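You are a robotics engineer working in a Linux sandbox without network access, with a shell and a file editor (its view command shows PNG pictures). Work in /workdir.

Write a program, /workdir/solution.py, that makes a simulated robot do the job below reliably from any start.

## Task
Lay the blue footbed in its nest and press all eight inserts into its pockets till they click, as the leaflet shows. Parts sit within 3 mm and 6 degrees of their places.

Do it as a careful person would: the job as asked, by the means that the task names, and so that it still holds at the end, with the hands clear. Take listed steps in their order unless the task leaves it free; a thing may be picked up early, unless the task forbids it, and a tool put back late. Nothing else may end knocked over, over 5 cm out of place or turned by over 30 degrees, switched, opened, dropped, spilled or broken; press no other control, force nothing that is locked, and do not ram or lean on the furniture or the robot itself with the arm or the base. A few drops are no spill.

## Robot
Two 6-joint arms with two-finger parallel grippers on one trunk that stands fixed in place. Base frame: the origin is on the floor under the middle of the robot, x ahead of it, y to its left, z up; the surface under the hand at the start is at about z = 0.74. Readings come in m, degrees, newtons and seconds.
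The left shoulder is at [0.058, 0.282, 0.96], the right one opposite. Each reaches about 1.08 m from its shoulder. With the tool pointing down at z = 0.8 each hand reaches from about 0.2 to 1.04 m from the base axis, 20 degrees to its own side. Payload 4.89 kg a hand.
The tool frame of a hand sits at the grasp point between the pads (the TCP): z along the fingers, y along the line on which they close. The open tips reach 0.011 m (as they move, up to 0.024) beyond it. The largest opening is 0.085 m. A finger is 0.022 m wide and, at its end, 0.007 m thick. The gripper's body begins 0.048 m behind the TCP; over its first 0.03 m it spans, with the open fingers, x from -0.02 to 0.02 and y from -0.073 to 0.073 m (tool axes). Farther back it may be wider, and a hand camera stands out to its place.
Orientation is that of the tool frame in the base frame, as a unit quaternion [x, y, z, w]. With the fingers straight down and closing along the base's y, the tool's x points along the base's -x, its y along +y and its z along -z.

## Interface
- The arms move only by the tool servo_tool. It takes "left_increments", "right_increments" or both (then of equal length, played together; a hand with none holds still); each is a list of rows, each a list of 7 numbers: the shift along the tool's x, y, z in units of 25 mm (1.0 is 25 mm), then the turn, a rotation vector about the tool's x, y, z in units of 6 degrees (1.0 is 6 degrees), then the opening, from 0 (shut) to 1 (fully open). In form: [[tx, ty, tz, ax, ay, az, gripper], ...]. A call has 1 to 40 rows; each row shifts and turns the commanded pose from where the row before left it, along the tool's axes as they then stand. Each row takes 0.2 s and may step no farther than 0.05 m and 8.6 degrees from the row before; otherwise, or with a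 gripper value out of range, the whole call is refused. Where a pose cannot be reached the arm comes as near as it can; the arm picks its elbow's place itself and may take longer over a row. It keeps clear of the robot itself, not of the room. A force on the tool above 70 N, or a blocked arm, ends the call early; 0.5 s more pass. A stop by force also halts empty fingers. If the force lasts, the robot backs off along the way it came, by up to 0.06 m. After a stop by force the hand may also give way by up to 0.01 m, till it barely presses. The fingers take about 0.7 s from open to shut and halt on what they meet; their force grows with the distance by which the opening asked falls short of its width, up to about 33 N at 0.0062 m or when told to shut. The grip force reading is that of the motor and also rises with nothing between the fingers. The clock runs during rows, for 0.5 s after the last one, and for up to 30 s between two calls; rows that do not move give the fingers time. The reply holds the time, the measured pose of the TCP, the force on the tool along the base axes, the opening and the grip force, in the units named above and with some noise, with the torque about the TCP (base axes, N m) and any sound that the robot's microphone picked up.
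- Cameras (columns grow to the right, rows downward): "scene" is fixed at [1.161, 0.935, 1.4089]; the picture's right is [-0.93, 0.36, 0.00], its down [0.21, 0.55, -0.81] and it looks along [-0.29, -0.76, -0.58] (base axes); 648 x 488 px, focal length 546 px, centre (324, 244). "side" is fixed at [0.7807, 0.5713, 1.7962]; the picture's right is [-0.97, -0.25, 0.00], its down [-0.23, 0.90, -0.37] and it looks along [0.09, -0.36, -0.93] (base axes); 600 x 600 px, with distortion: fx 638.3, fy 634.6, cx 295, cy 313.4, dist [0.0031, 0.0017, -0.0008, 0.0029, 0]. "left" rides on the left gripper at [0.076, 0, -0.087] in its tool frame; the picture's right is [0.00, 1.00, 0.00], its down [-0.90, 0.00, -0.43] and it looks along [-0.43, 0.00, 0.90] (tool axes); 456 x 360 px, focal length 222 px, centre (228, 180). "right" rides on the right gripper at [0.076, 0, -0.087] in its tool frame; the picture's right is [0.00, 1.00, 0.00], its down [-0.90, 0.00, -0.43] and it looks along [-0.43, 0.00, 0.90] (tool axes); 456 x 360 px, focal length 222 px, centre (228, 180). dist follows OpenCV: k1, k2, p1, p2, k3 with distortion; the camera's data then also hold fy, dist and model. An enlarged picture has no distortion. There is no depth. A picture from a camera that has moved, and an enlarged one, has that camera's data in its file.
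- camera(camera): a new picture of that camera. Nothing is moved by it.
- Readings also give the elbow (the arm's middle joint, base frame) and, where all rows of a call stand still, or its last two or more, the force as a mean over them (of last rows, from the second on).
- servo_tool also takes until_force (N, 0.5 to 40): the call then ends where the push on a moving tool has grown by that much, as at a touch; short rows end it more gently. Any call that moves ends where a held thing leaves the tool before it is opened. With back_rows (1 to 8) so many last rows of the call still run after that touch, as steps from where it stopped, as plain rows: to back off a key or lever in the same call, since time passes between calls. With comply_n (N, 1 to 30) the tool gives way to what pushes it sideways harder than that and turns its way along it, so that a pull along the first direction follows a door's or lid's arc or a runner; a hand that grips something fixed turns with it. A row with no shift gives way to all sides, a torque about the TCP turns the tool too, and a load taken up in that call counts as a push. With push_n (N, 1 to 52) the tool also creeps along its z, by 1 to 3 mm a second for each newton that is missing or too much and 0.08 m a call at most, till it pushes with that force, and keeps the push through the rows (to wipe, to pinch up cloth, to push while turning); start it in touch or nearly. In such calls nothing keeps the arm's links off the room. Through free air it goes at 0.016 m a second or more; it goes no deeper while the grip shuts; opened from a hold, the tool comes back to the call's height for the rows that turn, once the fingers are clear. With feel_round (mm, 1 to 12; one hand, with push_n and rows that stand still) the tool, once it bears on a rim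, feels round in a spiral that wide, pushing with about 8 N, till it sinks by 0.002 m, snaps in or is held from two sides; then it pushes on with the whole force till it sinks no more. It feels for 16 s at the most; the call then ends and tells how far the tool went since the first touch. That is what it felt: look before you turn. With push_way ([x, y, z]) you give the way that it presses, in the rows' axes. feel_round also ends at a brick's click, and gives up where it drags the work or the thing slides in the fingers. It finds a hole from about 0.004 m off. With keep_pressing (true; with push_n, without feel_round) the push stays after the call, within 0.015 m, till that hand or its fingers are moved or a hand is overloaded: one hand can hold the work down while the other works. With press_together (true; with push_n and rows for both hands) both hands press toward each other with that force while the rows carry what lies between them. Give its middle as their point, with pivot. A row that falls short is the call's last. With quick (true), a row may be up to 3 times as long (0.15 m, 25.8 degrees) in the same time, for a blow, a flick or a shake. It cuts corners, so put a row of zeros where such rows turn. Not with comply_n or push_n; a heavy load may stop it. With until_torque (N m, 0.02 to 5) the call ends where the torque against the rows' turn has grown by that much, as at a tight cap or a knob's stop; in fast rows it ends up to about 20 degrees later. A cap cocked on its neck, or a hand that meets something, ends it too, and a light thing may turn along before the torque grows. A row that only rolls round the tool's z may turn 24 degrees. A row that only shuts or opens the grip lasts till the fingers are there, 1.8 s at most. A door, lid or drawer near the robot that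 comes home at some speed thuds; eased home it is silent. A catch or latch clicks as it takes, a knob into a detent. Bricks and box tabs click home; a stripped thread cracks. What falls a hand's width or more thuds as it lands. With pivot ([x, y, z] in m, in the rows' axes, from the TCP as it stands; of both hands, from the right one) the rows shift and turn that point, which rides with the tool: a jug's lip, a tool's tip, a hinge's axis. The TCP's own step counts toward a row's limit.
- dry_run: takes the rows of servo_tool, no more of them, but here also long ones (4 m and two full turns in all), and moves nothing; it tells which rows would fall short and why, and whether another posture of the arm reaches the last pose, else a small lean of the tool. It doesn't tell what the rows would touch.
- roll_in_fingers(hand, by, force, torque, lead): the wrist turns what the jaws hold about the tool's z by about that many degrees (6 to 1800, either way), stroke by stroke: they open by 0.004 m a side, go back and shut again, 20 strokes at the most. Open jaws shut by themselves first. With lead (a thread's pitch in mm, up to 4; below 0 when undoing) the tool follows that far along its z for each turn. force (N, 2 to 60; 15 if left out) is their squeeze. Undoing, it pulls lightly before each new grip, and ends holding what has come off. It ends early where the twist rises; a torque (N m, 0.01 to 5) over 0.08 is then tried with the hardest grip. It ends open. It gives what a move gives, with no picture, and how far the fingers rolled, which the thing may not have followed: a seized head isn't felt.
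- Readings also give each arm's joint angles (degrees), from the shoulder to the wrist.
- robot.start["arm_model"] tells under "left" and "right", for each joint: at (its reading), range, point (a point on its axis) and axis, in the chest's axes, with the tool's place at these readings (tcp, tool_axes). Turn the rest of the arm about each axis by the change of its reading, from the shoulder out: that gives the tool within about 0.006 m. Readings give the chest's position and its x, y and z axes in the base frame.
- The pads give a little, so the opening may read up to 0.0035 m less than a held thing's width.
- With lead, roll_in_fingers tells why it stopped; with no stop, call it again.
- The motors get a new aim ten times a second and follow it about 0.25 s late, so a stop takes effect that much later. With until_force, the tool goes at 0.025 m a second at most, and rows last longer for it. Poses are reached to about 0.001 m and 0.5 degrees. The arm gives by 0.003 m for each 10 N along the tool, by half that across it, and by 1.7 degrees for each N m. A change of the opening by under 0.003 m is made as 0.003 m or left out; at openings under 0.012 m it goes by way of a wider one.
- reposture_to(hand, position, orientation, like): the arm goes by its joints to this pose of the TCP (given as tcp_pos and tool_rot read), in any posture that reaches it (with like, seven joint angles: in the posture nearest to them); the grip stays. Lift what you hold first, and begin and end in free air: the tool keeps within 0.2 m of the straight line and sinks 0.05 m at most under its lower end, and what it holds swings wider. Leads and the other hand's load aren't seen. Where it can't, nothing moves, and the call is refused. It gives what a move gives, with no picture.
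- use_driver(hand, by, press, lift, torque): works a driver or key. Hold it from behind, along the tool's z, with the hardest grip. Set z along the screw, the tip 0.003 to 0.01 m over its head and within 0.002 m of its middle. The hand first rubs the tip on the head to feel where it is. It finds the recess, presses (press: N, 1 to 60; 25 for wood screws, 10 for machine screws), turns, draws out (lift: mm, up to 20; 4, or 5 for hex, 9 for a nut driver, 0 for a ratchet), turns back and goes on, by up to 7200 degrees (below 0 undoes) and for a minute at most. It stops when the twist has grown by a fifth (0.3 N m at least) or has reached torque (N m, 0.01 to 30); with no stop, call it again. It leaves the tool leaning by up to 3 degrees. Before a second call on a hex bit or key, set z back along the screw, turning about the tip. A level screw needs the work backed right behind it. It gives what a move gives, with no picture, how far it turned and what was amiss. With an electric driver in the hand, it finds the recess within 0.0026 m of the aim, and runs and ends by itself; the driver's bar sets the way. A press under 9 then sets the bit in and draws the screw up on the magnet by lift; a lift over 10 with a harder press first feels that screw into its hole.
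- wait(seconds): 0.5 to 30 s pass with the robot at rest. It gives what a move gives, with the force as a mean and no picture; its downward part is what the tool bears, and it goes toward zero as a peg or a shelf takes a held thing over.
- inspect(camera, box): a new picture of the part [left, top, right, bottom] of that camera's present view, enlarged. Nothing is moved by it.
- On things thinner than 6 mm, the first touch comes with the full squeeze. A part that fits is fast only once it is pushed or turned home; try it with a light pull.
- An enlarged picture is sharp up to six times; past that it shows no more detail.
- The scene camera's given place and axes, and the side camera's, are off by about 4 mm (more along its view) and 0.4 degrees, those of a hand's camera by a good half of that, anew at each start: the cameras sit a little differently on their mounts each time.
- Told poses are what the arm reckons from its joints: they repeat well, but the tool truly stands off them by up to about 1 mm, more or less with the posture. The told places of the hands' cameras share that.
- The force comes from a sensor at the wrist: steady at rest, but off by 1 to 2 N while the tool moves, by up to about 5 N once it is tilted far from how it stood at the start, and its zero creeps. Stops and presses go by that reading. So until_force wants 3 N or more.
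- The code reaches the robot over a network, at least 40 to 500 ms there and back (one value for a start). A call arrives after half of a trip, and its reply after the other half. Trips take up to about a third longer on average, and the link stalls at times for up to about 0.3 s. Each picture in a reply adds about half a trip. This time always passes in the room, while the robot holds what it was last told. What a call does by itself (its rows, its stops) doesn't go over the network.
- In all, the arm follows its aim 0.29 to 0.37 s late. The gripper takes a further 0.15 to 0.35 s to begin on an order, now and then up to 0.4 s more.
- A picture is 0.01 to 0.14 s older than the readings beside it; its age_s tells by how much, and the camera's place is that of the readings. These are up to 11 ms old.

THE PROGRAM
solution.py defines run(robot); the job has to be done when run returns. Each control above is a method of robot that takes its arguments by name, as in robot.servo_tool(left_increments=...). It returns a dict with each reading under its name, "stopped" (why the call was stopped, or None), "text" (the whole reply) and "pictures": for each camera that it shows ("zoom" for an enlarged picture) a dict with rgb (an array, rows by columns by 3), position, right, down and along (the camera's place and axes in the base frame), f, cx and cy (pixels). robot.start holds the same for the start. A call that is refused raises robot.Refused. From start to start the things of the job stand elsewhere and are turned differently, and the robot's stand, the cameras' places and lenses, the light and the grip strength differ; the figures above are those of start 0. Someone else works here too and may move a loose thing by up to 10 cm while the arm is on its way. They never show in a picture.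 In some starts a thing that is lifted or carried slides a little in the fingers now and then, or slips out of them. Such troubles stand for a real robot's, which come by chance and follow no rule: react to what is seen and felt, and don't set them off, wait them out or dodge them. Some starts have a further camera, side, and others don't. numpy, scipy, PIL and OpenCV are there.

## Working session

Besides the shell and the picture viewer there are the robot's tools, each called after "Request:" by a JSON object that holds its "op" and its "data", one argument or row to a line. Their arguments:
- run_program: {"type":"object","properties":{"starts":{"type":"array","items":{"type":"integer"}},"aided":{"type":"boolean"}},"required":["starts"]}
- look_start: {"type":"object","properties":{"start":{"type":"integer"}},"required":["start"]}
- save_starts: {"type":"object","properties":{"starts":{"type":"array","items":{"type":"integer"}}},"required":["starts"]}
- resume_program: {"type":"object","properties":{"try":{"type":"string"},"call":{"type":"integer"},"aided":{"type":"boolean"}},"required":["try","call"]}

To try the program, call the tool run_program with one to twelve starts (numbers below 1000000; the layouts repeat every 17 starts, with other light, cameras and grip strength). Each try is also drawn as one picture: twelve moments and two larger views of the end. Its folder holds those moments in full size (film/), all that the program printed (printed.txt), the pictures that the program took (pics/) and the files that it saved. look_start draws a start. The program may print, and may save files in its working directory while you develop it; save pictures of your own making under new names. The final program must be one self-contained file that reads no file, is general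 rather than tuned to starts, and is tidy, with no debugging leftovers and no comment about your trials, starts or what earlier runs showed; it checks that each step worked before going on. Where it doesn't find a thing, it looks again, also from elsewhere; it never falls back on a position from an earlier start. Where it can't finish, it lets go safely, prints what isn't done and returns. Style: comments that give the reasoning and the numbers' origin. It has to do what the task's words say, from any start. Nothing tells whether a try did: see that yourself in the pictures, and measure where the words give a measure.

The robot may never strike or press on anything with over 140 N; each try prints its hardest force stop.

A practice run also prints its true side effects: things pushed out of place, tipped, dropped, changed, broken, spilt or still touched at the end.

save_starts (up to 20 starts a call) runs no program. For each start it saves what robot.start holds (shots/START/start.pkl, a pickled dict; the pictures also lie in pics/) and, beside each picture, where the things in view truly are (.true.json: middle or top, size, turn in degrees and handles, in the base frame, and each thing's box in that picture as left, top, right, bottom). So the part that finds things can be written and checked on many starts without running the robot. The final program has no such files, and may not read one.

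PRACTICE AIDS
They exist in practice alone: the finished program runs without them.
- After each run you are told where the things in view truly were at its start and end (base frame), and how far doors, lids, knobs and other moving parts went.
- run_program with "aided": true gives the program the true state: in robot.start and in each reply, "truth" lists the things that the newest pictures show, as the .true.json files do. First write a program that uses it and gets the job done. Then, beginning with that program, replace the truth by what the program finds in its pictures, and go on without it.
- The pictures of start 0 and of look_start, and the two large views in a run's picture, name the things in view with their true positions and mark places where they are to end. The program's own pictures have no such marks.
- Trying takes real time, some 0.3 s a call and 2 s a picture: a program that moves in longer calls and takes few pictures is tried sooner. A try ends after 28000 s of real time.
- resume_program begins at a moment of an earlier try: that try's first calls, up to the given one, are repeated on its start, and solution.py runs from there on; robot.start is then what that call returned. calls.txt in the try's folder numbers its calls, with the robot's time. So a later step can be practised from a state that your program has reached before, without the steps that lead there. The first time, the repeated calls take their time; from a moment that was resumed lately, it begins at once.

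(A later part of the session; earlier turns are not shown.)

```bash
cd /workdir && cat src/00_head.py src/10_geometry.py src/20_parts.py src/30_arm.py
```

```text
"""Lay the blue footbed in its nest and press the eight inserts into its pockets."""
import collections
import functools
import itertools

import cv2
import numpy as np
from scipy.optimize import least_squares
from scipy.spatial.transform import Rotation

# ---------------------------------------------------------------------------------- geometry
MM = 0.001
UP = np.array([0.0, 0.0, 1.0])


def turn(vector):
    """Rotation matrix of a rotation vector in degrees."""
    return Rotation.from_rotvec(np.radians(vector)).as_matrix()


def turn_vector(matrix):
    """Rotation vector, in degrees, of a rotation matrix."""
    return np.degrees(Rotation.from_matrix(matrix).as_rotvec())


def heading(vector):
    return np.degrees(np.arctan2(vector[1], vector[0]))


def direction(degrees):
    return np.array([np.cos(np.radians(degrees)), np.sin(np.radians(degrees)), 0.0])


def wrap(degrees):
    return (degrees + 180) % 360 - 180


def lift(points, z=0.0):
    """Plane points as points in space."""
    return np.column_stack([points, np.full(len(points), z)])


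class Pose:
    """A rigid placement; `@` chains it with another one or carries points along."""

    def __init__(self, t=(0, 0, 0), R=np.eye(3)):
        self.t, self.R = np.array(t, float), np.array(R, float)

    @classmethod
    def flat(cls, t, yaw):
        return cls(t, turn(yaw * UP))

    def __matmul__(self, other):
        if isinstance(other, Pose):
            return Pose(self @ other.t, self.R @ other.R)
        return np.asarray(other) @ self.R.T + self.t

    def inverse(self):
        return Pose(-self.t @ self.R, self.R.T)

    def shifted(self, shift):
        return Pose(self.t + shift, self.R)

    def raised(self, height):
        return self.shifted(height * UP)

    def at_height(self, z):
        return self.raised(z - self.t[2])

    def offset_from(self, other):
        """Shift (m) and turn (degrees), in base axes, that lead from `other` to this pose."""
        return self.t - other.t, turn_vector(self.R @ other.R.T)

    def toward(self, other, share):
        shift, spin = other.offset_from(self)
        return Pose(self.t + share * shift, turn(share * spin) @ self.R)

    @property
    def yaw(self):
        return heading(self.R[:, 0])

    @property
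    def tilt(self):
        """Degrees by which the z axis is off the vertical, whether it points up or down."""
        return np.degrees(np.arccos(min(1.0, abs(self.R[2, 2]))))


def resample(polygon, step):
    """Evenly spaced points round a closed polygon, counter-clockwise."""
    if cv2.contourArea(np.float32(polygon), True) < 0:
        polygon = polygon[::-1]
    closed = np.vstack([polygon, polygon[:1]])
    way = np.r_[0, np.cumsum(np.linalg.norm(np.diff(closed, axis=0), axis=1))]
    at = np.linspace(0, way[-1], int(round(way[-1] / step)), endpoint=False)
    return np.column_stack([np.interp(at, way, closed[:, i]) for i in (0, 1)])


def outward(outline):
    """Outward normals of a counter-clockwise outline."""
    along = np.roll(outline, -1, 0) - np.roll(outline, 1, 0)
    along /= np.linalg.norm(along, axis=1, keepdims=True)
    return np.column_stack([along[:, 1], -along[:, 0]])


def traced(text, step=MM):
    """An outline from corner points written as "x,y x,y ..." in millimetres."""
    return resample(MM * np.array([pair.split(",") for pair in text.split()], float), step)


def circle(diameter):
    angles = np.linspace(0, 2 * np.pi, 96, endpoint=False)
    return diameter / 2 * np.column_stack([np.cos(angles), np.sin(angles)])


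def rectangle(length, width, step=MM):
    return resample(np.array([[-1, -1], [1, -1], [1, 1], [-1, 1]]) * [length / 2, width / 2], step)


class Edges:
    """Points on the edges of level faces, with normals that point away from the face.

    Points below z = 0 mark the foot of the side wall.
    """

    def __init__(self, points, normals):
        self.points, self.normals = points, normals

    @classmethod
    def of(cls, outline, holes=(), foot=0.0, raised=()):
        """The face lies at z = 0; `raised` are the outlines of further faces, with their heights."""
        loops = [(outline, 1, 0.0)] + [(hole, -1, 0.0) for hole in holes] + [(loop, 1, z) for loop, z in raised]
        if foot:
            loops.append((outline, 1, -foot))
        points = np.vstack([lift(loop, z) for loop, _, z in loops])
        return cls(points, np.vstack([lift(sign * outward(loop)) for loop, sign, _ in loops]))

    def squashed(self, middle, axis, scale):
        """The edges of a soft part that is pressed together along the axis."""
        shrink = (1 - scale) * np.outer((self.points - middle) @ axis, axis * [1, 1, 0])
        return Edges(self.points - shrink, self.normals)


# ------------------------------------------------------------------------------------- parts
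# Outlines were traced in enlarged hand-camera pictures. A thing's frame has its origin in the
# middle of its top face, z up and x toward the toe.
SOLE = traced("""
    137.5,1.5 137.2,5.5 136.2,11.5 134.5,17.2 132.8,20.9 130.8,24.3 128.4,27.5 125.7,30.5
    121.0,34.3 116.0,37.6 110.7,40.3 103.3,43.5 97.7,45.5 90.0,47.9 86.1,48.8 76.3,50.6
    72.3,50.9 60.3,50.4 52.3,49.4 44.4,48.0 15.0,41.9 1.2,39.3 -8.8,38.1 -18.8,37.4 -28.8,37.6
    -38.8,38.7 -50.7,40.6 -72.4,44.6 -82.3,46.0 -88.3,46.4 -96.3,46.5 -102.3,45.6 -106.2,44.8
    -110.1,43.7 -115.6,41.3 -119.1,39.3 -122.3,37.0 -126.8,33.0 -130.7,28.4 -132.9,25.0
    -134.8,21.5 -136.8,15.8 -137.1,13.8 -137.5,9.7 -137.4,7.7 -137.0,5.7 -135.3,-0.1 -132.5,-5.4
    -128.9,-10.2 -124.6,-14.4 -119.8,-18.0 -114.5,-20.8 -108.9,-23.0 -101.2,-25.0 -93.3,-26.3
    -65.3,-28.4 -57.3,-29.3 -51.3,-30.2 -33.7,-34.0 3.2,-43.7 18.8,-47.2 26.7,-48.7 34.7,-49.8
    40.6,-50.4 48.6,-50.9 54.6,-50.9 60.6,-50.7 70.6,-49.8 74.6,-49.2 84.3,-46.8 90.0,-45.0
    101.3,-40.8 104.8,-38.9 113.3,-33.5 119.8,-28.7 125.7,-23.4 129.6,-18.8 133.0,-13.8
    134.8,-10.2 136.7,-4.5 137.1,-2.5""", 2 * MM)
RIB = traced("""
    -27.9,2.4 -27.9,-2.4 -27.6,-3.7 -26.9,-4.9 -25.7,-5.7 -24.4,-5.95 24.4,-5.95 25.7,-5.7
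    26.9,-4.9 27.6,-3.7 27.9,-2.4 27.9,2.4 27.6,3.7 26.9,4.9 25.7,5.7 24.4,5.95 -24.4,5.95
    -25.7,5.7 -26.9,4.9 -27.6,3.7""")
GREEN = traced("""
    26.0,18.6 24.9,19.9 24.2,20.3 23.4,20.7 22.6,20.9 21.8,20.9 18.5,20.8 16.1,20.6 5.6,19.2
    1.6,18.5 -21.4,13.1 -23.9,12.6 -24.6,12.4 -25.3,11.9 -25.9,11.4 -26.3,10.7 -26.6,9.9
    -26.8,8.3 -26.9,6.6 -26.9,-14.5 -26.7,-16.2 -26.4,-17.8 -26.1,-18.5 -25.6,-19.2 -25.0,-19.7
    -24.4,-20.2 -23.6,-20.5 -22.9,-20.7 -21.2,-20.9 21.9,-20.9 23.5,-20.5 24.2,-20.2 24.8,-19.7
    25.9,-18.5 26.2,-17.9 26.7,-16.3 26.9,-14.7 26.9,16.3 26.7,17.1""")
YELLOW = traced("""
    -21.5,18.4 -22.0,17.7 -22.4,17.0 -22.6,16.2 -22.9,14.7 -22.9,-11.9 -22.7,-13.5 -22.3,-15.1
    -22.0,-15.9 -21.5,-16.6 -20.9,-17.1 -18.6,-18.1 -17.0,-18.6 -11.4,-19.3 -5.8,-19.7 6.3,-20.1
    18.4,-19.2 20.0,-18.7 20.7,-18.3 21.9,-17.2 22.3,-16.5 22.5,-15.7 22.9,-13.3 22.9,14.1
    22.7,15.7 22.3,17.2 21.9,17.9 20.8,19.0 20.1,19.4 19.4,19.7 17.8,20.0 17.0,20.1 -17.0,20.1
    -18.6,19.9 -19.4,19.8 -20.2,19.4 -20.9,19.0""")
PURPLE = traced("""
    -21.4,16.6 -21.8,15.9 -22.0,15.1 -22.2,13.5 -22.2,-12.9 -22.0,-14.5 -21.8,-15.3 -21.4,-16.0
    -20.3,-17.2 -19.6,-17.7 -18.8,-18.0 -18.0,-18.2 -16.4,-18.4 16.5,-18.4 18.1,-18.3 19.7,-17.8
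    20.4,-17.4 21.4,-16.2 22.0,-14.7 22.3,-13.1 22.3,-3.2 21.9,-1.7 21.3,-0.2 20.9,0.5 20.4,1.1
    14.2,6.6 12.8,7.4 7.0,10.6 -12.2,17.7 -13.8,18.0 -17.9,18.4 -18.7,18.4 -19.5,18.2 -20.2,17.7""")
PINK = traced("""
    -21.7,-16.5 -20.7,-17.8 -20.2,-18.4 -19.6,-18.8 -18.8,-19.1 -18.0,-19.2 -16.4,-19.0
    -14.1,-18.4 -4.2,-14.6 0.9,-12.1 4.3,-10.0 13.7,-3.6 19.1,1.2 20.7,3.0 21.1,3.7 22.2,5.9
    22.4,6.7 22.4,7.5 21.9,14.8 21.6,16.4 21.2,17.1 20.8,17.7 20.1,18.2 19.4,18.6 18.6,18.8
    17.0,19.1 -16.2,19.2 -17.9,19.0 -18.7,18.9 -20.2,18.2 -20.8,17.7 -21.8,16.4 -22.1,15.7
    -22.3,14.9 -22.4,13.3 -22.4,-13.4 -22.2,-15.0""")


class Part:
    """A prism: the outline of its top face and its thickness.

    `twins` are the turns about z, in degrees, that leave it the same; None if it is round.
    """

    def __init__(self, colour, outline, thick=9 * MM, holes=(), twins=(0,), sharp_foot=True):
        self.colour, self.outline, self.thick, self.twins = colour, outline, thick, twins
        self.holes = holes
        self.edges = Edges.of(outline, holes)
        self.all_edges = Edges.of(outline, holes, thick * sharp_foot)
        self.radius = np.linalg.norm(outline, axis=1).max()
        self.corners = np.vstack([lift(outline[::2]), lift(outline[::2], -thick)])


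class Slot:
    """An insert, the place of its middle in the footbed, and the height of its pocket's rim (mm)."""

    def __init__(self, name, part, x, y, rim=0):
        self.name, self.part, self.rim = name, part, rim * MM
        self.place = Pose([x * MM, y * MM, part.thick - POCKET_DEPTH])
        self.pocket = part.outline + PLAY * outward(part.outline) + self.place.t[:2]


class Footbed(Part):
    def __init__(self):
        self.slots = [slot for slot in SLOTS if not slot.rim]
        super().__init__("blue", SOLE, holes=[slot.pocket for slot in self.slots], sharp_foot=False)

    def fill(self, seated):
        """Seated inserts hide their pockets' rims, and show their own edges instead."""
        self.all_edges = Edges.of(
            SOLE, [slot.pocket for slot in self.slots if slot not in seated],
            raised=[(slot.part.outline + slot.place.t[:2], slot.place.t[2]) for slot in seated])


POCKET_DEPTH = 6 * MM   # the blue layer; it lies on a 3 mm base
SNAP = 1.2 * MM         # an insert that has dropped in stands so proud, until it is pressed
PLAY = 0.6 * MM         # between an insert and its pocket, on each side
RING_PART = Part("orange", circle(40.8 * MM), holes=[circle(19.2 * MM)], twins=None)
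PLUG_PART = Part("red", circle(18 * MM), thick=12 * MM, twins=None, sharp_foot=False)
RIB_PART = Part("white", RIB, twins=(0, 180))
RIB_ON_SIDE = Part("white", rectangle(55 * MM, 9 * MM), thick=11.9 * MM, twins=(0, 180))
YELLOW_PART, GREEN_PART = Part("yellow", YELLOW), Part("green", GREEN)
PINK_PART, PURPLE_PART = Part("pink", PINK), Part("purple", PURPLE)
SLOTS = [  # in the order of the leaflet
    Slot("heel ring", RING_PART, -98.1, 10.3),
    Slot("heel plug", PLUG_PART, -98.1, 10.3, rim=3),   # its pocket is the hole in the ring
    Slot("first arch rib", RIB_PART, -36.1, 11.7),
    Slot("second arch rib", RIB_PART, -36.1, -7.4),
    Slot("yellow ball cushion", YELLOW_PART, 49.0, -24.2),
    Slot("green ball cushion", GREEN_PART, 44.9, 23.2),
    Slot("pink toe cushion", PINK_PART, 101.5, -20.5),
    Slot("purple toe cushion", PURPLE_PART, 101.4, 23.4),
]
FOOTBED = Footbed()
BOARD = Part("not blue", rectangle(0.17, 0.25, 4 * MM), thick=8 * MM, twins=(0, 180))
# The board under the footbed lies at a slant to it; this covers it either way.
FOOTBED_BOARD = Part("not blue", rectangle(0.30, 0.20, 4 * MM), thick=16 * MM)

# The nest is a plate with a dark sole printed on it and six pins round that.
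NEST_PLATE = Part("not blue", rectangle(0.306, 0.127, 2 * MM), thick=12 * MM)
NEST_MARK = Part("not blue", SOLE - 0.3 * MM * outward(SOLE))
MARK_PLACE = Pose([0, 0, 0.6 * MM])     # the print stands a little over what the fingers feel
BED_PLACE = Pose([0, 0, FOOTBED.thick])
PIN = Part("not blue", circle(8 * MM), thick=11 * MM)
PIN_PLACES = [Pose([x * MM, y * MM, PIN.thick])
              for x, y in ((-142, 9), (142, 2.5), (-95, -31), (-98, 51), (72, -55), (74, 55))]

# The leaflet is an A3 sheet that leans back by 28 degrees, on a stand. Its frame lies in the
# sheet, in the middle of the lower edge, with y up the sheet.
LEAFLET = Part("white", rectangle(0.42, 0.297, 4 * MM) + [0, 0.297 / 2], thick=0.1)
LEAFLET_LEAN = Pose(R=turn([90 - 28, 0, 0]))


# --------------------------------------------------------------------------------------- arm
FULLY_OPEN = 0.085
PAD_HALF_WIDTH = 0.011
FINGER_THICK = 0.007
MOST_STRETCH = 0.811    # the two long links measure 0.817 m together
MOST_ROLL = 170         # the last joint ends at 175 degrees


def tip_reach(opening):
    """How far the fingertips stand beyond the TCP: 11 mm when open, 24 mm when shut.

    The pads swing on 57.5 mm links that stand 37 mm out and 44 mm forward when fully open.
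    """
    out = 0.037 - (FULLY_OPEN - opening) / 2
    return 0.011 + np.sqrt(0.0575 ** 2 - out ** 2) - 0.044


def pointing_down(yaw, lean=0.0):
    """Tool axes with the camera behind and the fingers leaning ahead, as seen along `yaw`."""
    return turn(yaw * UP) @ turn([0, -lean, 0]) @ np.diag([-1.0, 1.0, -1.0])


def fingertips_on(point, yaw, lean, opening):
    """The tool's pose with the fingertips on the point; leaning fingers bear on their low edge."""
    R = pointing_down(yaw, lean)
    return Pose(point - R @ [min(lean, 4) * 2.5 * MM, 0, tip_reach(opening)], R)


def in_fingers(points, opening, margin):
    """Which points (tool frame) lie within `margin` of the fingers or their links."""
    x, y, back = abs(points[..., 0]), abs(points[..., 1]), tip_reach(opening) - points[..., 2]
    outer = opening / 2 + FINGER_THICK + 0.2 * np.maximum(back, 0)
    pads = ((x < PAD_HALF_WIDTH + margin) & (back > -margin)
            & (y > opening / 2 - margin) & (y < outer + margin))
    links = (x < 0.02 + margin) & (back > 0.036 - margin) & (y < 0.073 + margin)
    return pads | links


class Arm:
    """Turns poses in the base frame into servo rows, and keeps the newest readings."""

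    def __init__(self, robot, side):
        self.robot, self.side = robot, side
        self.snaps = 0              # how many the microphone has picked up
        self.read(robot.start)
        self.aim = self.pose        # the commanded pose, which the rows build on
        self.jaws = FULLY_OPEN      # the commanded opening
        self.base = np.add(robot.start["chest position"], robot.start["arm_model"][side]["point"][0])

    def read(self, reply):
        def reading(name):
            return reply[f"{self.side}_{name}"]
        self.pose = Pose(reading("tcp_pos"), Rotation.from_quat(reading("tool_rot")).as_matrix())
        self.opening = reading("opening")
        # Empty fingers read under 1 N unless they are shut on each other.
        self.gripping = reading("grip_force") > 2 and self.opening > 3 * MM
        self.stopped = reply.get("stopped")
        heard = [line for line in reply["text"].splitlines() if line.startswith("heard")]
        self.snaps += any("snap" in line or "click" in line for line in heard)

    def posture(self, pose):
        """For the left arm: how far the wrist is from the shoulder, and the last joint's angle.

        From the arm's model: the tool is 242 mm long, the wrist 100 mm, and the tool's axis
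        passes 134 mm beside the plane of the two long links.
        """
        wrist = pose.t - 0.242 * pose.R[:, 2] - self.base
        swing = heading(wrist) + np.degrees(np.arcsin(0.1341 / max(np.hypot(*wrist[:2]), 0.1341)))
        link = np.cross(direction(swing + 90), pose.R[:, 2])
        link /= np.linalg.norm(link)
        wrist += 0.1 * link
        return np.hypot(wrist @ direction(swing), wrist[2]), heading(link @ pose.R)

    def reaches(self, pose):
        stretch, roll = self.posture(pose)
        return stretch < MOST_STRETCH and abs(roll) < MOST_ROLL

    def follow(self, poses, **guard):
        """One row to each of the poses. Returns whether all were run."""
        for first in range(0, len(poses), 40):
            path = [self.aim] + poses[first:first + 40]
            steps = [before.inverse() @ after for before, after in zip(path, path[1:])]
            rows = [[*step.t / 0.025, *turn_vector(step.R) / 6, self.jaws / FULLY_OPEN] for step in steps]
            rows = {f"{self.side}_increments": np.array(rows).tolist()}
            self.read(self.robot.servo_tool(**rows, **guard))
            if self.stopped:
                # The commanded pose stays on the path, as far along as the tool got.
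                passed = [before.toward(after, share) for before, after in zip(path, path[1:])
                          for share in np.linspace(0, 1, 11)]
                self.aim = min(passed, key=lambda pose: np.linalg.norm(pose.t - self.pose.t))
                return False
            self.aim = path[-1]
        return True

    def line(self, *goals, step=0.02, **guard):
        """Straight from goal to goal in rows of `step` and 7 degrees, and a row to settle in."""
        poses = []
        for start, goal in zip((self.aim, *goals), goals):
            shift, spin = goal.offset_from(start)
            count = int(max(np.linalg.norm(shift) / step, np.linalg.norm(spin) / 7)) + 1
            poses += [start.toward(goal, (i + 1) / count) for i in range(count)]
        return self.follow(poses + poses[-1:], **guard)

    def feel(self, goal, force=3.0):
        """Goes toward the goal at 10 mm a second. Returns whether it met something."""
        return not self.line(goal, step=2 * MM, until_force=force)

    def trust_reading(self):
        """In free air the tool is where it is commanded, so the reading corrects the books.

        It is taken whole where it is off by more than the arm's 1 mm and 0.5 degrees.
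        """
        shift, spin = self.pose.offset_from(self.aim)
        astray = np.linalg.norm(shift) > 1.3 * MM or np.linalg.norm(spin) > 0.7
        self.aim = self.aim.toward(self.pose, 1.0 if astray else 0.3)

    def set_jaws(self, opening):
        self.jaws = float(np.clip(opening, 0, FULLY_OPEN))
        self.follow([self.aim])
```

```bash
cd /workdir && cat src/40_vision.py src/50_search.py
```

```text
# ------------------------------------------------------------------------------------ vision
def told_camera(picture):
    axes = np.array([picture[name] for name in ("right", "down", "along")]).T
    return Pose(picture["position"], Rotation.from_matrix(axes).as_matrix())


class View:
    """A picture; one of the hand camera also knows the state of the hand."""

    def __init__(self, picture, tool=None, opening=None, lever=None, mount=Pose()):
        self.told = told_camera(picture)
        if tool:
            # The camera's place is taken from the tool's, so that a held part has one and the
            # same place in the hand in every view.
            self.told = Pose(tool.t + self.told.R @ lever, self.told.R)
        self.camera = self.told @ mount
        self.tool, self.opening = tool, opening
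        self.f = picture["f"]
        self.centre = np.array([picture["cx"], picture["cy"]]) - 0.5  # pixel centres are whole
        self.rgb = picture["rgb"]
        self.size = np.array(self.rgb.shape[1::-1])
        # The root evens out the contrast of edges in light and in shadow.
        self.tone = cv2.GaussianBlur(np.sqrt(self.rgb.astype(np.float32) + 8), (0, 0), 0.8)

    def project(self, points):
        seen = self.camera.inverse() @ points
        return self.f * seen[..., :2] / np.maximum(seen[..., 2:], MM) + self.centre

    def on_plane(self, pixels, z):
        """Where the rays through these pixels meet the height z."""
        rays = lift((np.asarray(pixels) - self.centre) / self.f, 1.0) @ self.camera.R.T
        return self.camera.t + rays * (z - self.camera.t[2]) / np.minimum(rays[:, 2:], -0.2)

    def pixel_size(self, point):
        return (self.camera.inverse() @ point)[2] / self.f

    def behind_fingers(self, points, margin):
        """Follows each ray through the slab in which the fingers move."""
        to_tool = self.tool.inverse()
        eye, points = to_tool @ self.camera.t, to_tool @ points
        hidden = np.zeros(points.shape[:-1], bool)
        for x in (0.02, PAD_HALF_WIDTH, 0.0, -PAD_HALF_WIDTH):
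            share = (eye[0] - x) / np.maximum(eye[0] - points[..., :1], eye[0] - x)
            hidden |= in_fingers(eye + share * (points - eye), self.opening, margin)
        return hidden

    def shows(self, points, margin, covers=()):
        """Which points are in the picture, and not behind the fingers or a convex cover."""
        pixels = self.project(points)
        shown = ((pixels > 5) & (pixels < self.size - 6)).all(-1)
        if self.tool:
            shown &= ~self.behind_fingers(points, margin)
        if len(covers):
            mask = np.zeros(self.size[::-1], np.uint8)
            for cover in covers:
                hull = cv2.convexHull(np.int32(np.clip(self.project(cover), -9999, 9999)))
                width = int(2 * margin / self.pixel_size(cover.mean(0)))
                cv2.fillConvexPoly(mask, hull, 1)
                cv2.polylines(mask, [hull], True, 1, int(np.clip(width, 1, 99)))
            column, row = np.int32(np.clip(pixels, 0, self.size - 1)).T
            shown &= mask[row, column] == 0
        return shown

    def find_edges(self, points, normals, up, reach):
        """Searches across each expected edge, from the face outward, for the first sharp step.

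        The first one is the face's own edge; its side wall and shadow come farther out.
        Returns the pixels of the steps, the search directions, and where a step was found.
        """
        pixels = self.project(points)
        along = self.project(points + 0.1 * MM * np.cross(up, normals)) - pixels
        along /= np.linalg.norm(along, axis=1, keepdims=True) + 1e-9
        across = along[:, ::-1] * [1, -1]
        away = self.project(points + 0.1 * MM * normals) - pixels
        across *= np.sign((away * across).sum(1, keepdims=True))
        span = int(np.clip(reach / self.pixel_size(points.mean(0)), 1, 40)) + 2
        steps = np.arange(-span, span + 0.1, 0.5)
        grid = np.float32(pixels[:, None, None] + steps[:, None, None] * across[:, None, None]
                          + np.arange(-2, 3)[:, None] * along[:, None, None])
        profile = cv2.remap(self.tone, grid.reshape(len(pixels), -1, 2), None, cv2.INTER_LINEAR,
                            borderMode=cv2.BORDER_REPLICATE)
        profile = profile.reshape(len(pixels), len(steps), 5, 3).mean(2)
        slope = np.linalg.norm(profile[:, 4:] - profile[:, :-4], axis=2)
        before, middle, after = slope[:, :-2], slope[:, 1:-1], slope[:, 2:]
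        floor = 0.35 * np.maximum(slope.max(1, keepdims=True), 1)  # over grain and soft shadows
        peaks = (middle >= before) & (middle > after) & (middle > floor)
        first = np.arange(len(pixels)), peaks.argmax(1)
        bend = np.minimum(before[first] - 2 * middle[first] + after[first], -1e-6)
        offset = steps[3:-3][first[1]] + 0.25 * (before[first] - after[first]) / bend
        found = peaks.any(1)
        return pixels + (offset * found)[:, None] * across, across, found


def within(side, height, tilt, yaw, axes=np.eye(3)):
    """The stiffness that holds a fit within so many millimetres and degrees of its prior.

    `side` and `tilt` may each be a pair, for the first two of the axes.
    """
    spreads = np.r_[MM * np.r_[np.broadcast_to(side, 2), height], np.radians([*np.broadcast_to(tilt, 2), yaw])]
    scaled = np.kron(np.eye(2), axes) / spreads
    return scaled @ scaled.T


def fit(edges, prior, stiffness, views, reach=4 * MM, covers=()):
    """The pose that lays the edges on the steps in the views, and the share that then agrees.

    The search narrows from `reach` to half a millimetre.
    """
    pose, share = prior, 0.0
    for span in np.repeat(np.geomspace(reach, 0.5 * MM, 4), 2):
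        sightings, expected = [], 0
        for view in views:
            points = pose @ edges.points
            # The foot of a wall counts where the wall looks wider than the search is long.
            rays = pose.inverse() @ view.camera.t - edges.points
            wall = -edges.points[:, 2] * (rays * edges.normals).sum(1) / abs(rays[:, 2])
            usable = (edges.points[:, 2] >= 0) | (wall > span + MM)
            shown = np.flatnonzero(usable & view.shows(points, 0.6 * MM, covers))
            expected += len(shown)
            if len(shown):
                pixels, across, found = view.find_edges(
                    points[shown], edges.normals[shown] @ pose.R.T, pose.R[:, 2], span)
                sightings.append((view, shown[found], pixels[found], across[found]))
        if expected < 15:
            return pose, 0.0
        for _ in range(3):
            shift, spin = pose.offset_from(prior)
            matrix, pull, agree = stiffness, -stiffness @ np.r_[shift, np.radians(spin)], 0
            for view, index, pixels, across in sightings:
                # A step and the camera span a plane in which the edge's point has to lie.
                level = (across * (pixels - view.centre)).sum(1) / view.f
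                planes = np.column_stack([across, -level]) @ view.camera.R.T
                points = pose @ edges.points[index]
                miss = ((points - view.camera.t) * planes).sum(1)
                rates = np.hstack([planes, np.cross(points - pose.t, planes)])
                noise = max(0.25 * MM, 0.7 * view.pixel_size(pose.t))
                # Light shifts a whole stretch of an edge alike, so a dozen points count as one.
                weight = 1 / (1 + (miss / max(span / 3, noise / 2)) ** 2) / (12 * noise ** 2)
                matrix = matrix + rates.T @ (weight[:, None] * rates)
                pull = pull - rates.T @ (weight * miss)
                agree += np.exp(-0.5 * (miss / noise) ** 2).sum()
            step = np.linalg.solve(matrix, pull)
            pose = Pose(pose.t + step[:3], turn(np.degrees(step[3:])) @ pose.R)
            share = agree / expected
    return pose, share


class Eye:
    """The camera on the working hand."""

    def __init__(self, arm):
        self.arm = arm
        self.mount = Pose()     # from where the camera is said to be to where it is
        picture = arm.robot.start["pictures"][arm.side]
        self.in_tool = arm.pose.inverse() @ told_camera(picture)
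        first = self.as_view(picture)
        self.lens = first.f, first.centre, first.size

    def as_view(self, picture):
        return View(picture, self.arm.pose, self.arm.opening, self.in_tool.t @ self.in_tool.R, self.mount)

    def wide(self):
        return self.as_view(self.arm.robot.camera(camera=self.arm.side)["pictures"][self.arm.side])

    def close(self, point, radius):
        """An enlarged picture of a ball round the point."""
        f, centre, size = self.lens
        seen = (self.arm.pose @ self.in_tool @ self.mount).inverse() @ point
        half = size / 2 * np.clip(2 * f * radius / seen[2] / size[1], 1 / 6, 1)
        middle = np.clip(f * seen[:2] / seen[2] + centre, half, size - half)
        box = [float(value) for value in (*(middle - half), *(middle + half))]
        return self.as_view(self.arm.robot.inspect(camera=self.arm.side, box=box)["pictures"]["zoom"])

    def calibrate(self, views, edges, pose):
        """Finds the mount from views of one level face, taken with the hand turned differently.

        The face's height is known by touch. The mount is said to be off by about 2.5 mm and
        0.25 degrees, which serves as the prior. Returns the face's pose.
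        """
        def arrange(x):
            mount = Pose(x[:3] * MM, turn(x[3:6]))
            for view in views:
                view.camera = view.told @ mount
            return mount, Pose.flat(pose.t + [x[6] * MM, x[7] * MM, 0], pose.yaw + x[8])

        def misses(x):
            face = arrange(x)[1]
            return np.concatenate(
                [((view.project(face @ edges.points[index]) - pixels) * across).sum(1)
                 * view.pixel_size(face.t) / MM for view, index, pixels, across in sightings]
                + [x[:3] / 2.5 * 0.3, x[3:6] / 0.25 * 0.3])

        x = np.zeros(9)
        for span in (8, 5, 3, 1.5, 1):
            face, sightings = arrange(x)[1], []
            points = face @ edges.points
            for view in views:
                pixels, across, found = view.find_edges(points, edges.normals @ face.R.T, UP, span * MM)
                index = np.flatnonzero(found & view.shows(points, 3 * MM))
                sightings.append((view, index, pixels[index], across[index]))
            x = least_squares(misses, x, loss="cauchy", f_scale=span / 3).x
        self.mount, face = arrange(x)
        return face


# ------------------------------------------------------------------------------------ search
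# Colours as (log R/G, log B/G), which light and shade hardly change. They were read off the
# hand camera's pictures, and are used after the cast has been taken off at the table's wood.
COLOURS = {
    "blue": (-0.36, 0.39), "purple": (0.35, 0.48), "pink": (0.49, 0.09), "red": (0.97, -0.14),
    "orange": (0.58, -0.65), "yellow": (0.22, -1.07), "green": (-0.43, -0.75),
    "mat": (-0.30, -0.18), "white": (0.04, -0.07), "beige": (0.14, -0.27), "wood": (0.27, -0.36),
}


def chroma(rgb):
    logs = np.log(cv2.GaussianBlur(np.float32(rgb), (0, 0), 0.7) + 3)
    return logs[..., ::2] - logs[..., 1:2]


def colour_cast(views):
    """By how much the wood, which fills most of a survey, is off its usual colour."""
    offs = np.vstack([chroma(view.rgb)[view.rgb.max(2) > 40] for view in views]) - COLOURS["wood"]
    cast = np.zeros(2)
    for _ in range(4):
        cast = np.median(offs[np.linalg.norm(offs - cast, axis=1) < 0.2], axis=0)
    return np.float32(cast)


class TopView:
    """A square piece of a view, redrawn from straight above at the height of its middle."""

    def __init__(self, view, middle, half, cell, cast):
        self.middle, self.cell, self.half = np.array(middle), cell, int(half / cell)
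        rows, columns = np.indices((2 * self.half + 1,) * 2)
        self.points = self.point(columns, rows)
        self.valid = view.shows(self.points, 2 * MM)
        blur = max(0.3, 0.4 * cell / view.pixel_size(self.middle))
        self.rgb = cv2.remap(cv2.GaussianBlur(np.float32(view.rgb), (0, 0), blur),
                             np.float32(view.project(self.points)), None, cv2.INTER_LINEAR)
        offs = (chroma(self.rgb) - cast)[:, :, None] - np.float32(list(COLOURS.values()))
        closeness = -(offs ** 2).sum(-1) / (2 * 0.12 ** 2)
        odds = np.exp(closeness - closeness.max(-1, keepdims=True))
        odds *= self.valid[..., None] / odds.sum(-1, keepdims=True)
        self.colour = dict(zip(COLOURS, np.moveaxis(odds, -1, 0)))
        self.colour["not blue"] = 1 - self.colour["blue"]
        # Edge directions as doubled angles, so that it doesn't matter which side is lighter.
        tone = cv2.GaussianBlur(np.sqrt(self.rgb + 8), (0, 0), 0.8)
        dx, dy = cv2.Sobel(tone, -1, 1, 0) / 8, cv2.Sobel(tone, -1, 0, 1) / 8
        gain = self.valid / ((dx ** 2 + dy ** 2).sum(-1) + 0.2 ** 2)
        self.grain = np.dstack([(dx ** 2 - dy ** 2).sum(-1) * gain, 2 * (dx * dy).sum(-1) * gain])

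    def point(self, column, row):
        return self.middle + self.cell * np.stack([column - self.half, row - self.half, 0 * row], -1)

    def stencil(self, part, yaw):
        """Rewards the colour inside the outline, its lack just outside, and edges along it."""
        band = max(2, int(5 * MM / self.cell))
        half = int(part.radius / self.cell) + band + 2
        spin = turn(yaw * UP)[:2, :2]
        inside = np.zeros((2 * half + 1,) * 2, np.uint8)
        loops = [np.int32(16 * (loop @ spin.T / self.cell + half)) for loop in (part.outline, *part.holes)]
        cv2.fillPoly(inside, loops, 1, shift=4)
        around = cv2.dilate(inside, cv2.getStructuringElement(cv2.MORPH_ELLIPSE, (2 * band + 1,) * 2)) - inside
        stencil = np.zeros(inside.shape + (3,), np.float32)
        stencil[..., 0] = inside / inside.sum() - around / around.sum()
        column, row = np.int32(np.round(part.edges.points[:, :2] @ spin.T / self.cell + half)).T
        x, y = spin @ part.edges.normals[:, :2].T
        np.add.at(stencil, (row, column), np.column_stack([0 * x, x * x - y * y, 2 * x * y]) / len(x))
        return stencil

    def search(self, part, step, count=3, apart=None):
        """The best places for a part, as (score, pose); a perfect match scores 2.

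        Places closer than the part's size count as one, unless they are turned `apart`.
        """
        image = np.float32(np.dstack([self.colour[part.colour], self.grain]))
        yaws = np.arange(0, 360 / len(part.twins), step) if part.twins else np.zeros(1)
        scores = []
        for yaw in yaws:
            stencil = self.stencil(part, yaw)
            padded = cv2.copyMakeBorder(image, *[len(stencil) // 2] * 4, cv2.BORDER_CONSTANT)
            scores.append(cv2.matchTemplate(padded, stencil, cv2.TM_CCORR))
        scores, found = np.array(scores), []
        for _ in range(count):
            index, row, column = np.unravel_index(scores.argmax(), scores.shape)
            pose = Pose.flat(self.point(column, row), yaws[index])
            found.append((float(scores[index, row, column]), pose))
            near = np.linalg.norm(self.points - pose.t, axis=-1) < 0.6 * part.radius
            alike = abs(wrap(yaws - yaws[index])) < (apart or 360)
            scores[alike[:, None, None] & near] = -1
        return found


def best_places(views, part, z, cast, count=3):
    """Where in these wide views the part most likely lies, best first, as (score, pose)."""
    large = part.radius > 0.05
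    found = []
    for view in views:
        middle = view.on_plane([view.size * [0.5, 0.42]], z)[0]
        span = 1.05 * (view.camera.t[2] - z)
        cell = min(span / 110 if large else span / 170, 4 * MM)
        found += TopView(view, middle, span, cell, cast).search(part, 4 if large else 18, count)
    return sorted(found, key=lambda hit: -hit[0])


def crossing(rays):
    """The point nearest to lines given as (origin, a second point)."""
    matrix, pull = np.zeros((3, 3)), np.zeros(3)
    for origin, through in rays:
        way = (through - origin) / np.linalg.norm(through - origin)
        across = np.eye(3) - np.outer(way, way)
        matrix, pull = matrix + across, pull + across @ origin
    return np.linalg.solve(matrix + 1e-6 * np.eye(3), pull + 1e-6 * rays[0][1])


def exact_pose(part, views, near, cast):
    """The full pose of a part from views taken from different sides, and its share.

    It may lean on something, so the fit is begun level and then tilted, at the likeliest yaws.
    """
    cell = max(0.7 * MM, part.radius / 60)
    found = [TopView(view, near, part.radius + 0.02, cell, cast).search(part, 5, 3, apart=20)
             for view in views]
    middle = crossing([(view.camera.t, hits[0][1].t) for view, hits in zip(views, found)])
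    if np.linalg.norm(middle - near) > 0.03 or min(hits[0][0] for hits in found) < 0.6:
        return Pose(near), 0.0
    yaws = [pose.yaw for score, pose in found[0] if score > 0.7 * found[0][0][0]] if part.twins else [0]
    stiffness = within(10, 5, 15, 20 if part.twins else 0.1)
    best = Pose(near), 0.0
    for slope in {PLUG_PART: (0, 18, 36, 60, 90), FOOTBED: (0, 5)}.get(part, (0, 18)):
        sides = range(0, 360, 45) if slope else [0]
        # The match may have caught the top face, or the whole body with its side wall.
        for yaw, side, height in itertools.product(yaws, sides, (0, part.thick / 2)):
            start = Pose(middle, turn(slope * direction(side)) @ turn(yaw * UP)) @ Pose(height * UP)
            if all((view.camera.t - start.t) @ start.R[:, 2] > 0.03 for view in views):
                result = fit(part.all_edges, start, stiffness, views, max(3.5 * MM, 3 * cell))
                best = max(best, result, key=lambda pair: pair[1])
        if best[1] > 0.8:
            break
    return best


def find_patch(views, colour, z, cast):
    """Points on the rim of the largest patch of that colour, if it is larger than any insert."""
    largest, rim = 150, np.zeros((0, 3))    # cells of 5 mm; the largest insert covers 85
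    for view in views:
        top = TopView(view, view.on_plane([view.size / 2], z)[0], 0.45, 5 * MM, cast)
        mask = cv2.morphologyEx(np.uint8(top.colour[colour] > 0.7), cv2.MORPH_OPEN, np.ones((5, 5)))
        for patch in cv2.findContours(mask, cv2.RETR_EXTERNAL, cv2.CHAIN_APPROX_SIMPLE)[0]:
            if cv2.contourArea(patch) > largest:
                largest, rim = cv2.contourArea(patch), top.point(*cv2.convexHull(patch)[:, 0].T)
    return rim


def find_leaflet(views, table):
    """Tries all places on the table for a sheet that is whiter just inside its rim than outside.

    Returns its pose, and the share of its rim that agrees.
    """
    rim, normals = LEAFLET.edges.points[::12], LEAFLET.edges.normals[::12]
    probes = np.array([rim - 15 * MM * normals, rim + 15 * MM * normals])
    places = lift(np.mgrid[0.4:1.5:0.012, -0.7:0.9:0.012].reshape(2, -1).T, table)
    whiteness = []
    for view in views:
        # The weakest colour channel is high only on white; closing wipes out the print.
        white = cv2.morphologyEx(view.rgb.min(2), cv2.MORPH_CLOSE, np.ones((5, 5)))
        rays = view.on_plane(np.indices(view.size).reshape(2, -1).T, table)
        shown = view.shows(rays, 3 * MM).reshape(view.size).T
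        whiteness.append(np.where(shown, np.log(white + 10.0), np.nan).astype(np.float32))
    candidates = []
    for yaw in range(-180, 1, 4):   # it faces the robot's side of the table
        points = np.float32(places[:, None, None] + Pose.flat([0, 0, 0], yaw) @ LEAFLET_LEAN @ probes)
        score = 0
        for view, white in zip(views, whiteness):
            pixels = np.float32(view.project(points)).reshape(len(places), -1, 2)
            seen = cv2.remap(white, pixels, None, cv2.INTER_NEAREST, borderValue=np.nan)
            step = seen[:, :len(rim)] - seen[:, len(rim):]
            score = score + np.nansum(np.clip(step / 0.3, -1, 1) - 0.3, axis=1)
        candidates.append((score.max(), Pose.flat(places[score.argmax()], yaw) @ LEAFLET_LEAN))
    # The print makes edges inside the sheet, so the search runs from outside inward.
    edges = Edges(LEAFLET.edges.points, -LEAFLET.edges.normals)
    return max((fit(edges, pose, within(20, 2, 0.5, 3), views, 15 * MM)
                for _, pose in sorted(candidates, key=lambda hit: -hit[0])[:3]), key=lambda result: result[1])
```

```bash
cd /workdir && cat src/60_plan.py src/70_hand.py
```

```text
# ---------------------------------------------------------------------------------- planning
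WIDE_GAP = 0.02     # gaps wider than this are all the same
MOST_TILT = 35      # degrees; beyond that the camera's bracket comes down to the table


class Solid:
    """The convex hull of a part, as something that is in the hand's way."""
    FACES = np.array([direction(angle) for angle in range(0, 360, 15)] + [UP, -UP])

    def __init__(self, part, pose, margin=0.0):
        self.to_own = pose.inverse()
        self.limits = (part.corners @ self.FACES.T).max(0) + margin
        self.middle = pose.t
        self.radius = np.hypot(part.radius, part.thick) + margin + WIDE_GAP

    def gap(self, points):
        near = points[((points - self.middle) ** 2).sum(1) < self.radius ** 2]
        return ((self.to_own @ near) @ self.FACES.T - self.limits).max(1).min(initial=WIDE_GAP)


def grid(*ranges):
    return np.array(list(itertools.product(*ranges)))


@functools.lru_cache(maxsize=None)
def hand_points(*openings):
    """Points on the hand in the tool frame, with the fingers at each of these openings."""
    points = [grid(np.linspace(-0.1, 0.1, 9), (-0.025, 0.025), (-0.075, -0.13)),    # camera, bracket
              grid((-0.06, 0, 0.06), (-0.06, 0, 0.06), (-0.14, -0.22, -0.3))]       # wrist
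    for opening in openings:
        x, side, out, back = grid(np.linspace(-1, 1, 7), (-1, 1), (0, 0.5, 1), (0, 0.004, 0.01, 0.02)).T
        y = side * (opening / 2 + out * (FINGER_THICK + 0.2 * back))
        points.append(np.column_stack([x * PAD_HALF_WIDTH, y, tip_reach(opening) - back]))
        points.append(grid((-0.02, 0.02), np.linspace(-0.073, 0.073, 7), (tip_reach(opening) - 0.04, -0.07)))
    return np.vstack(points)


class Grip:
    """A way to pinch a part.

    `place` lies on the top face midway between the pads, with y along the closing line. The
    tips go `bite` down the sides, which leaves the lower half free to enter a pocket. A
    squeeze of 5 mm gives 8 to 15 N, and keeps the soft parts nearly in shape.
    """

    def __init__(self, place, width, flaw=0.0, bite=4.5 * MM, squeeze=5 * MM, spare=5 * MM):
        self.place, self.width, self.flaw, self.bite = place, width, flaw, bite
        self.shut = max(width - squeeze, 0.0)
        self.open = min(width + 2 * spare, FULLY_OPEN)
        self.loose = min(width + spare, FULLY_OPEN)

    def hold(self, yaw, lean):
        """The tool in the part's frame. It leans about the closing line, so the pads stay flat
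        on the part; the more it leans, the more it grips with the pads' low corners."""
        R = pointing_down(yaw, lean)
        on_pad = [8 * MM * np.clip(lean / 25, -1, 1), 0, tip_reach(self.width - 2 * MM)]
        return self.place @ Pose(-self.bite * UP - R @ on_pad, R)


def pinch(part, x, y, yaw, **details):
    """The grip with the pads' middle near (x, y) mm and their faces along `yaw`."""
    place = Pose.flat([x * MM, y * MM, 0], yaw)
    along, across, _ = (place.inverse() @ lift(part.outline)).T
    across = across[abs(along) < PAD_HALF_WIDTH]
    return Grip(place @ Pose([0, (across.min() + across.max()) / 2, 0]), np.ptp(across), **details)


def pinches(part, *places):
    return [pinch(part, x, y, yaw, flaw=flaw) for x, y, yaw, flaw in places]


def rim_grip(angle):
    """On the wall round the footbed's heel pocket, with one finger in the pocket."""
    heel = SLOTS[0].place.t * [1, 1, 0]
    inner = RING_PART.radius + PLAY
    around = lift(SOLE) - heel
    beside = abs(around @ direction(angle + 90)) < 4 * MM
    outer = (around[beside] @ direction(angle)).max()
    place = Pose.flat(heel + (inner + outer) / 2 * direction(angle), angle - 90)
    return Grip(place, outer - inner, 2.0, bite=3.7 * MM, squeeze=FULLY_OPEN, spare=7.5 * MM)


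# The footbed fits the jaws only at its waist, 75 mm wide. Far off, where the hand has to point
# outward, it is taken by the rim; that grip is too loose to aim by, so it only brings it nearer.
RIM_GRIPS = [rim_grip(angle) for angle in range(90, 271, 10)]
ALL_ROUND = [(0, 0, yaw, 0) for yaw in range(0, 180, 15)]
# Places where two sides face each other; sides that aren't parallel count as a flaw.
GRIPS = {
    FOOTBED: [pinch(FOOTBED, -30, 0, -6, bite=5.5 * MM, squeeze=15 * MM, spare=10 * MM)],
    RING_PART: pinches(RING_PART, *ALL_ROUND),
    PLUG_PART: pinches(PLUG_PART, *ALL_ROUND),
    RIB_PART: pinches(RIB_PART, (0, 0, 90, 0), (0, 0, 0, 0), (12, 0, 0, 1), (-12, 0, 0, 1)),
    RIB_ON_SIDE: pinches(RIB_ON_SIDE, (0, 0, 90, 0)),
    YELLOW_PART: pinches(YELLOW_PART, (0, 0, 90, 0), (0, 0, 0, 0)),
    GREEN_PART: pinches(GREEN_PART, (0, 0, 90, 0), (6, 0, 5, 2)),
    PINK_PART: pinches(PINK_PART, (0, 10, 90, 0), (-11, 2, 25, 4)),
    PURPLE_PART: pinches(PURPLE_PART, (0, -8, 90, 0), (-12, -1, 160, 4)),
}


class Plan:
    """How to take a part and where to put it down."""

    def __init__(self, cost, grip, hold, goal):
        self.cost, self.grip, self.hold, self.goal = cost, grip, hold, goal


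class Room:
    """What stands on the table, and which poses of the hand it leaves free."""

    def __init__(self, arm, table):
        self.arm, self.table = arm, table
        self.table_yaw = 0.0
        self.ground = np.zeros((0, 3))  # points known to be on the table
        self.solids = {}                # lists of them, by name

    def gap(self, points, but=()):
        solids = [solid for name, group in self.solids.items() if name not in but for solid in group]
        return min([points[:, 2].min() - self.table] + [solid.gap(points) for solid in solids])

    def clear_of_leaflet(self, points):
        return all(solid.gap(points) > 10 * MM for solid in self.solids.get("leaflet", ()))

    def allows(self, pose):
        return self.arm.reaches(pose) and self.clear_of_leaflet(pose @ hand_points(FULLY_OPEN))

    def trouble(self, tool, *openings):
        """What speaks against a working pose: narrow gaps, a slanted hand, a nearly straight arm."""
        if tool.tilt > MOST_TILT or not (self.arm.reaches(tool) and self.arm.reaches(tool.raised(0.03))):
            return np.inf
        gap = self.gap(tool @ hand_points(*openings)) / MM
        stretch = max(self.arm.posture(tool)[0] - 0.795, 0) / MM
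        return 6 / (min(gap, 5) + 0.5) + tool.tilt / 20 + stretch / 10 if gap > 0 else np.inf

    def plan(self, pose, grips, goals, shunned=()):
        """The cheapest way to bring a part from the pose to one of the goals, or None.

        Goals come with a cost each. Holds near the shunned ones have failed before.
        """
        takes = []
        for grip, yaw, lean in itertools.product(grips, (0, 180), range(-32, 33, 4)):
            hold = grip.hold(yaw, lean)
            tool = pose @ hold
            cost = grip.flaw + abs(lean) / 20 + self.trouble(tool, grip.open, grip.width)
            cost += 3 * sum(abs(tool.R[:, 1] @ other.R[:, 1]) > 0.95 for other in shunned)
            takes.append((cost, grip, hold))
        best = Plan(np.inf, None, None, None)
        for cost, grip, hold in sorted(takes, key=lambda take: take[0]):
            for extra, goal in goals:
                if cost + extra + 1 < best.cost:    # no working pose costs less than 1
                    lay = goal @ hold
                    swing = abs(self.arm.posture(lay)[1] - self.arm.posture(pose @ hold)[1])
                    total = cost + extra + swing / 200 + self.trouble(lay, grip.loose, grip.width)
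                    if total < best.cost:
                        best = Plan(total, grip, hold, goal)
        return best if best.grip else None

    def on_table(self, points):
        """A rectangle along the table's sides round all that stands on it is table, too."""
        ways = np.array([direction(self.table_yaw + 90 * i) for i in range(4)]).T
        return (points @ ways <= (self.ground @ ways).max(0)).all(-1)

    def free_places(self, part, pose):
        """Level poses on the bare table with their costs, the nearest first.

        The upright hand reaches about 0.9 m from the shoulder; places beyond 0.8 m cost more.
        """
        spots = lift(grid(np.arange(0.3, 1.1, 0.02), np.arange(-0.4, 0.9, 0.02)), self.table + part.thick)
        far = np.linalg.norm((spots - self.arm.base)[:, :2], axis=1)
        costs = 10 * np.linalg.norm(spots - pose.t, axis=1) + 20 * np.maximum(far - 0.8, 0)
        places = [(cost + abs(spin) / 90, spot, spin) for spin in range(-180, 180, 15)
                  for cost, spot, good in zip(costs, spots, self.on_table(spots) & (far < 0.92)) if good]
        rim = resample(part.outline + 0.01 * outward(part.outline), 8 * MM)
        middle = lift(np.vstack([0.7 * rim, 0.4 * rim]), -part.thick / 2)   # the rim may overhang
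        face = np.vstack([middle, lift(rim, -part.thick / 2)])
        solids = list(itertools.chain(*self.solids.values()))
        for cost, spot, spin in sorted(places, key=lambda place: place[0]):
            place = Pose.flat(spot, pose.yaw + spin)
            points = place @ face
            if self.on_table(place @ middle).all() and all(solid.gap(points) > 8 * MM for solid in solids):
                yield cost, place


# ---------------------------------------------------------------------------------- handling
CRUISE = 0.04   # over the table: the tallest things on it, a seated plug or a leaning rib, reach 0.03


class Setback(Exception):
    """A step didn't work out; it is begun again from a fresh look."""


class Hand:
    """Moves the left hand about the room, takes parts and puts them down."""

    def __init__(self, arm, eye, room):
        self.arm, self.eye, self.room = arm, eye, room
        self.part = self.grip = None    # the load
        self.held = self.origin = None  # its pose in the tool frame, and where it was taken

    def points(self):
        points = hand_points(self.arm.jaws)
        return np.vstack([points, self.held @ self.part.corners]) if self.part else points

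    def aloft(self, pose):
        """The pose, raised if need be until the hand and its load pass over everything."""
        return pose.raised(max(0.0, self.room.table + CRUISE - (pose @ self.points())[:, 2].min()))

    def within_bounds(self, pose):
        """The pose, drawn toward the shoulder until it is in reach and clear of the leaflet."""
        pose = self.aloft(pose)
        for _ in range(50):
            if self.arm.posture(pose)[0] < MOST_STRETCH and self.room.clear_of_leaflet(pose @ self.points()):
                break
            pose = pose.shifted(5 * MM * direction(heading(self.arm.base - pose.t)))
        return pose

    def move(self, *goals, step=0.02):
        if not self.arm.line(*goals, step=step):
            raise Setback(f"the move was cut short ({self.arm.stopped})")

    def travel(self, goal):
        """Up, and across to above the goal; the wrist turns the way that its last joint allows."""
        arm = self.arm
        start, end = self.aloft(arm.aim), self.aloft(goal)
        roll = arm.posture(end)[1] - arm.posture(start)[1]
        spin = roll + wrap(end.yaw - start.yaw - roll)
        unspun = Pose(end.t, turn(-spin * UP) @ end.R)
        step = 0.03 if self.part else 0.045
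        count = int(max(np.linalg.norm(end.t - start.t) / (0.9 * step), abs(spin) / 6.5)) + 1
        # Standing for a row at the top keeps the lagging arm from cutting the corner.
        way = [start, start] if start.t[2] > arm.aim.t[2] + MM else []
        for share in np.arange(1, count) / count:
            pose = start.toward(unspun, share)
            way.append(self.within_bounds(Pose(pose.t, turn(share * spin * UP) @ pose.R)))
        self.move(*way, end, step=step)
        arm.trust_reading()
        if np.linalg.norm(arm.pose.t - end.t) > 2 * MM:
            self.move(end)
        if self.part:
            self.check_load()

    def look_from(self, point, distance, side):
        """Brings the camera to that distance from the point, turned by `side` degrees round it.

        Far points are looked at with the hand leaning outward, which reaches farther.
        """
        yaw = heading(point - self.arm.base) + 8 + side
        for lean in range(0, 36, 5):
            R = pointing_down(yaw, lean)
            camera = Pose(R=R) @ self.eye.in_tool
            pose = Pose(point - distance * camera.R[:, 2] - camera.t, R)
            if self.room.allows(pose):
                break
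        self.arm.jaws = FULLY_OPEN
        self.travel(self.within_bounds(pose))

    def picture(self, part, pose, margin=0.015):
        return self.eye.wide() if part.radius > 0.1 else self.eye.close(pose.t, part.radius + margin)

    def take(self, part, pose, plan):
        """Takes the part, after a last look from just above it: it may have been moved."""
        arm, grip = self.arm, plan.grip
        arm.jaws = grip.open
        self.travel(pose @ Pose(0.025 * UP) @ plan.hold)
        seen, share = fit(part.all_edges, pose, within(3, 0.2, 0.2, 3 if part.twins else 0.01),
                          [self.picture(part, pose)], 3 * MM)
        if share < 0.5:
            raise Setback("it is no longer where it was seen")
        tool = seen @ plan.hold
        self.move(seen @ Pose(0.012 * UP) @ plan.hold)
        if arm.feel(tool, force=4) and np.linalg.norm(arm.pose.t - tool.t) > 1.5 * MM:
            raise Setback("a finger met something on the way down")
        arm.set_jaws(grip.shut)
        if not arm.gripping:
            arm.set_jaws(grip.open)
            raise Setback("the fingers closed on nothing")
        # Closing centres the part between the pads.
        held = arm.pose.inverse() @ seen
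        self.part, self.grip, self.origin = part, grip, seen
        self.held = held.shifted([0, -(held @ grip.place.t)[1], 0])
        self.move(self.aloft(arm.aim), step=0.008)
        self.check_load()

    def check_load(self):
        if not self.arm.gripping:
            raise Setback("it slipped out of the fingers")

    def measure_load(self, view):
        """Updates the load's pose in the fingers, and returns its corners in the room.

        It is squashed to about the opening. The pads keep it centred and square between them,
        but it may have slid along them or swung about the closing line: a little, or else a lot.
        """
        part, to_part = self.part, self.held.inverse()
        scales = np.unique(np.minimum((self.arm.opening + MM * np.arange(-1.5, 3)) / self.grip.width, 1))
        shapes = [part.all_edges.squashed(to_part.t, to_part.R[:, 1], scale) for scale in scales]
        expected = view.tool @ self.held
        axes, yaw = expected.R @ self.grip.place.R, 2 if part.twins else 0.01
        for stiffness, reach in ((within((2, 0.4), 0.3, (0.5, 1.5), yaw, axes), 3 * MM),
                                 (within((6, 0.6), 2, (2, 10), 3 * yaw, axes), 8 * MM)):
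            pose, share = max((fit(shape, expected, stiffness, [view], reach) for shape in shapes),
                              key=lambda result: result[1])
            if share > 0.6:
                break
        if share < 0.45:
            raise Setback("its place in the fingers can't be made out")
        self.held = view.tool.inverse() @ pose
        return pose @ part.corners

    def tool_for(self, goal):
        return goal @ self.held.inverse()

    def lower(self, goal):
        """Lowers the load to the goal, feeling for the last part. Returns by how much it fell short."""
        tool = self.tool_for(goal)
        self.move(tool.raised(0.012))
        self.arm.feel(tool)
        self.check_load()
        return (self.arm.pose @ self.held).t[2] - goal.t[2]

    def let_go(self):
        """Opens a little, so as not to brush the neighbours, and rises. Returns the part's pose."""
        pose = self.arm.pose @ self.held
        self.arm.set_jaws(self.grip.loose)
        self.part = None
        self.move(self.aloft(self.arm.aim.raised(0.02)))
        return pose

    def set_down(self, goal):
        self.travel(self.tool_for(goal))
        self.lower(goal.raised(-MM))
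        return self.let_go()

    def touch(self, points):
        """Comes down with shut fingers on one of the points, as upright as it can. Returns the height felt."""
        self.arm.jaws = 0.0
        tools = [fingertips_on(point, heading(point - self.arm.base), lean, 0.0)
                 for lean in range(0, 30, 2) for point in points]
        tool = next(filter(self.room.allows, tools), tools[-1])
        self.travel(tool)
        self.move(tool.raised(0.012))
        if not self.arm.feel(tool.raised(-0.012)):
            raise Setback("there was nothing to touch")
        return points[0][2] + self.arm.pose.t[2] - tool.t[2]
```

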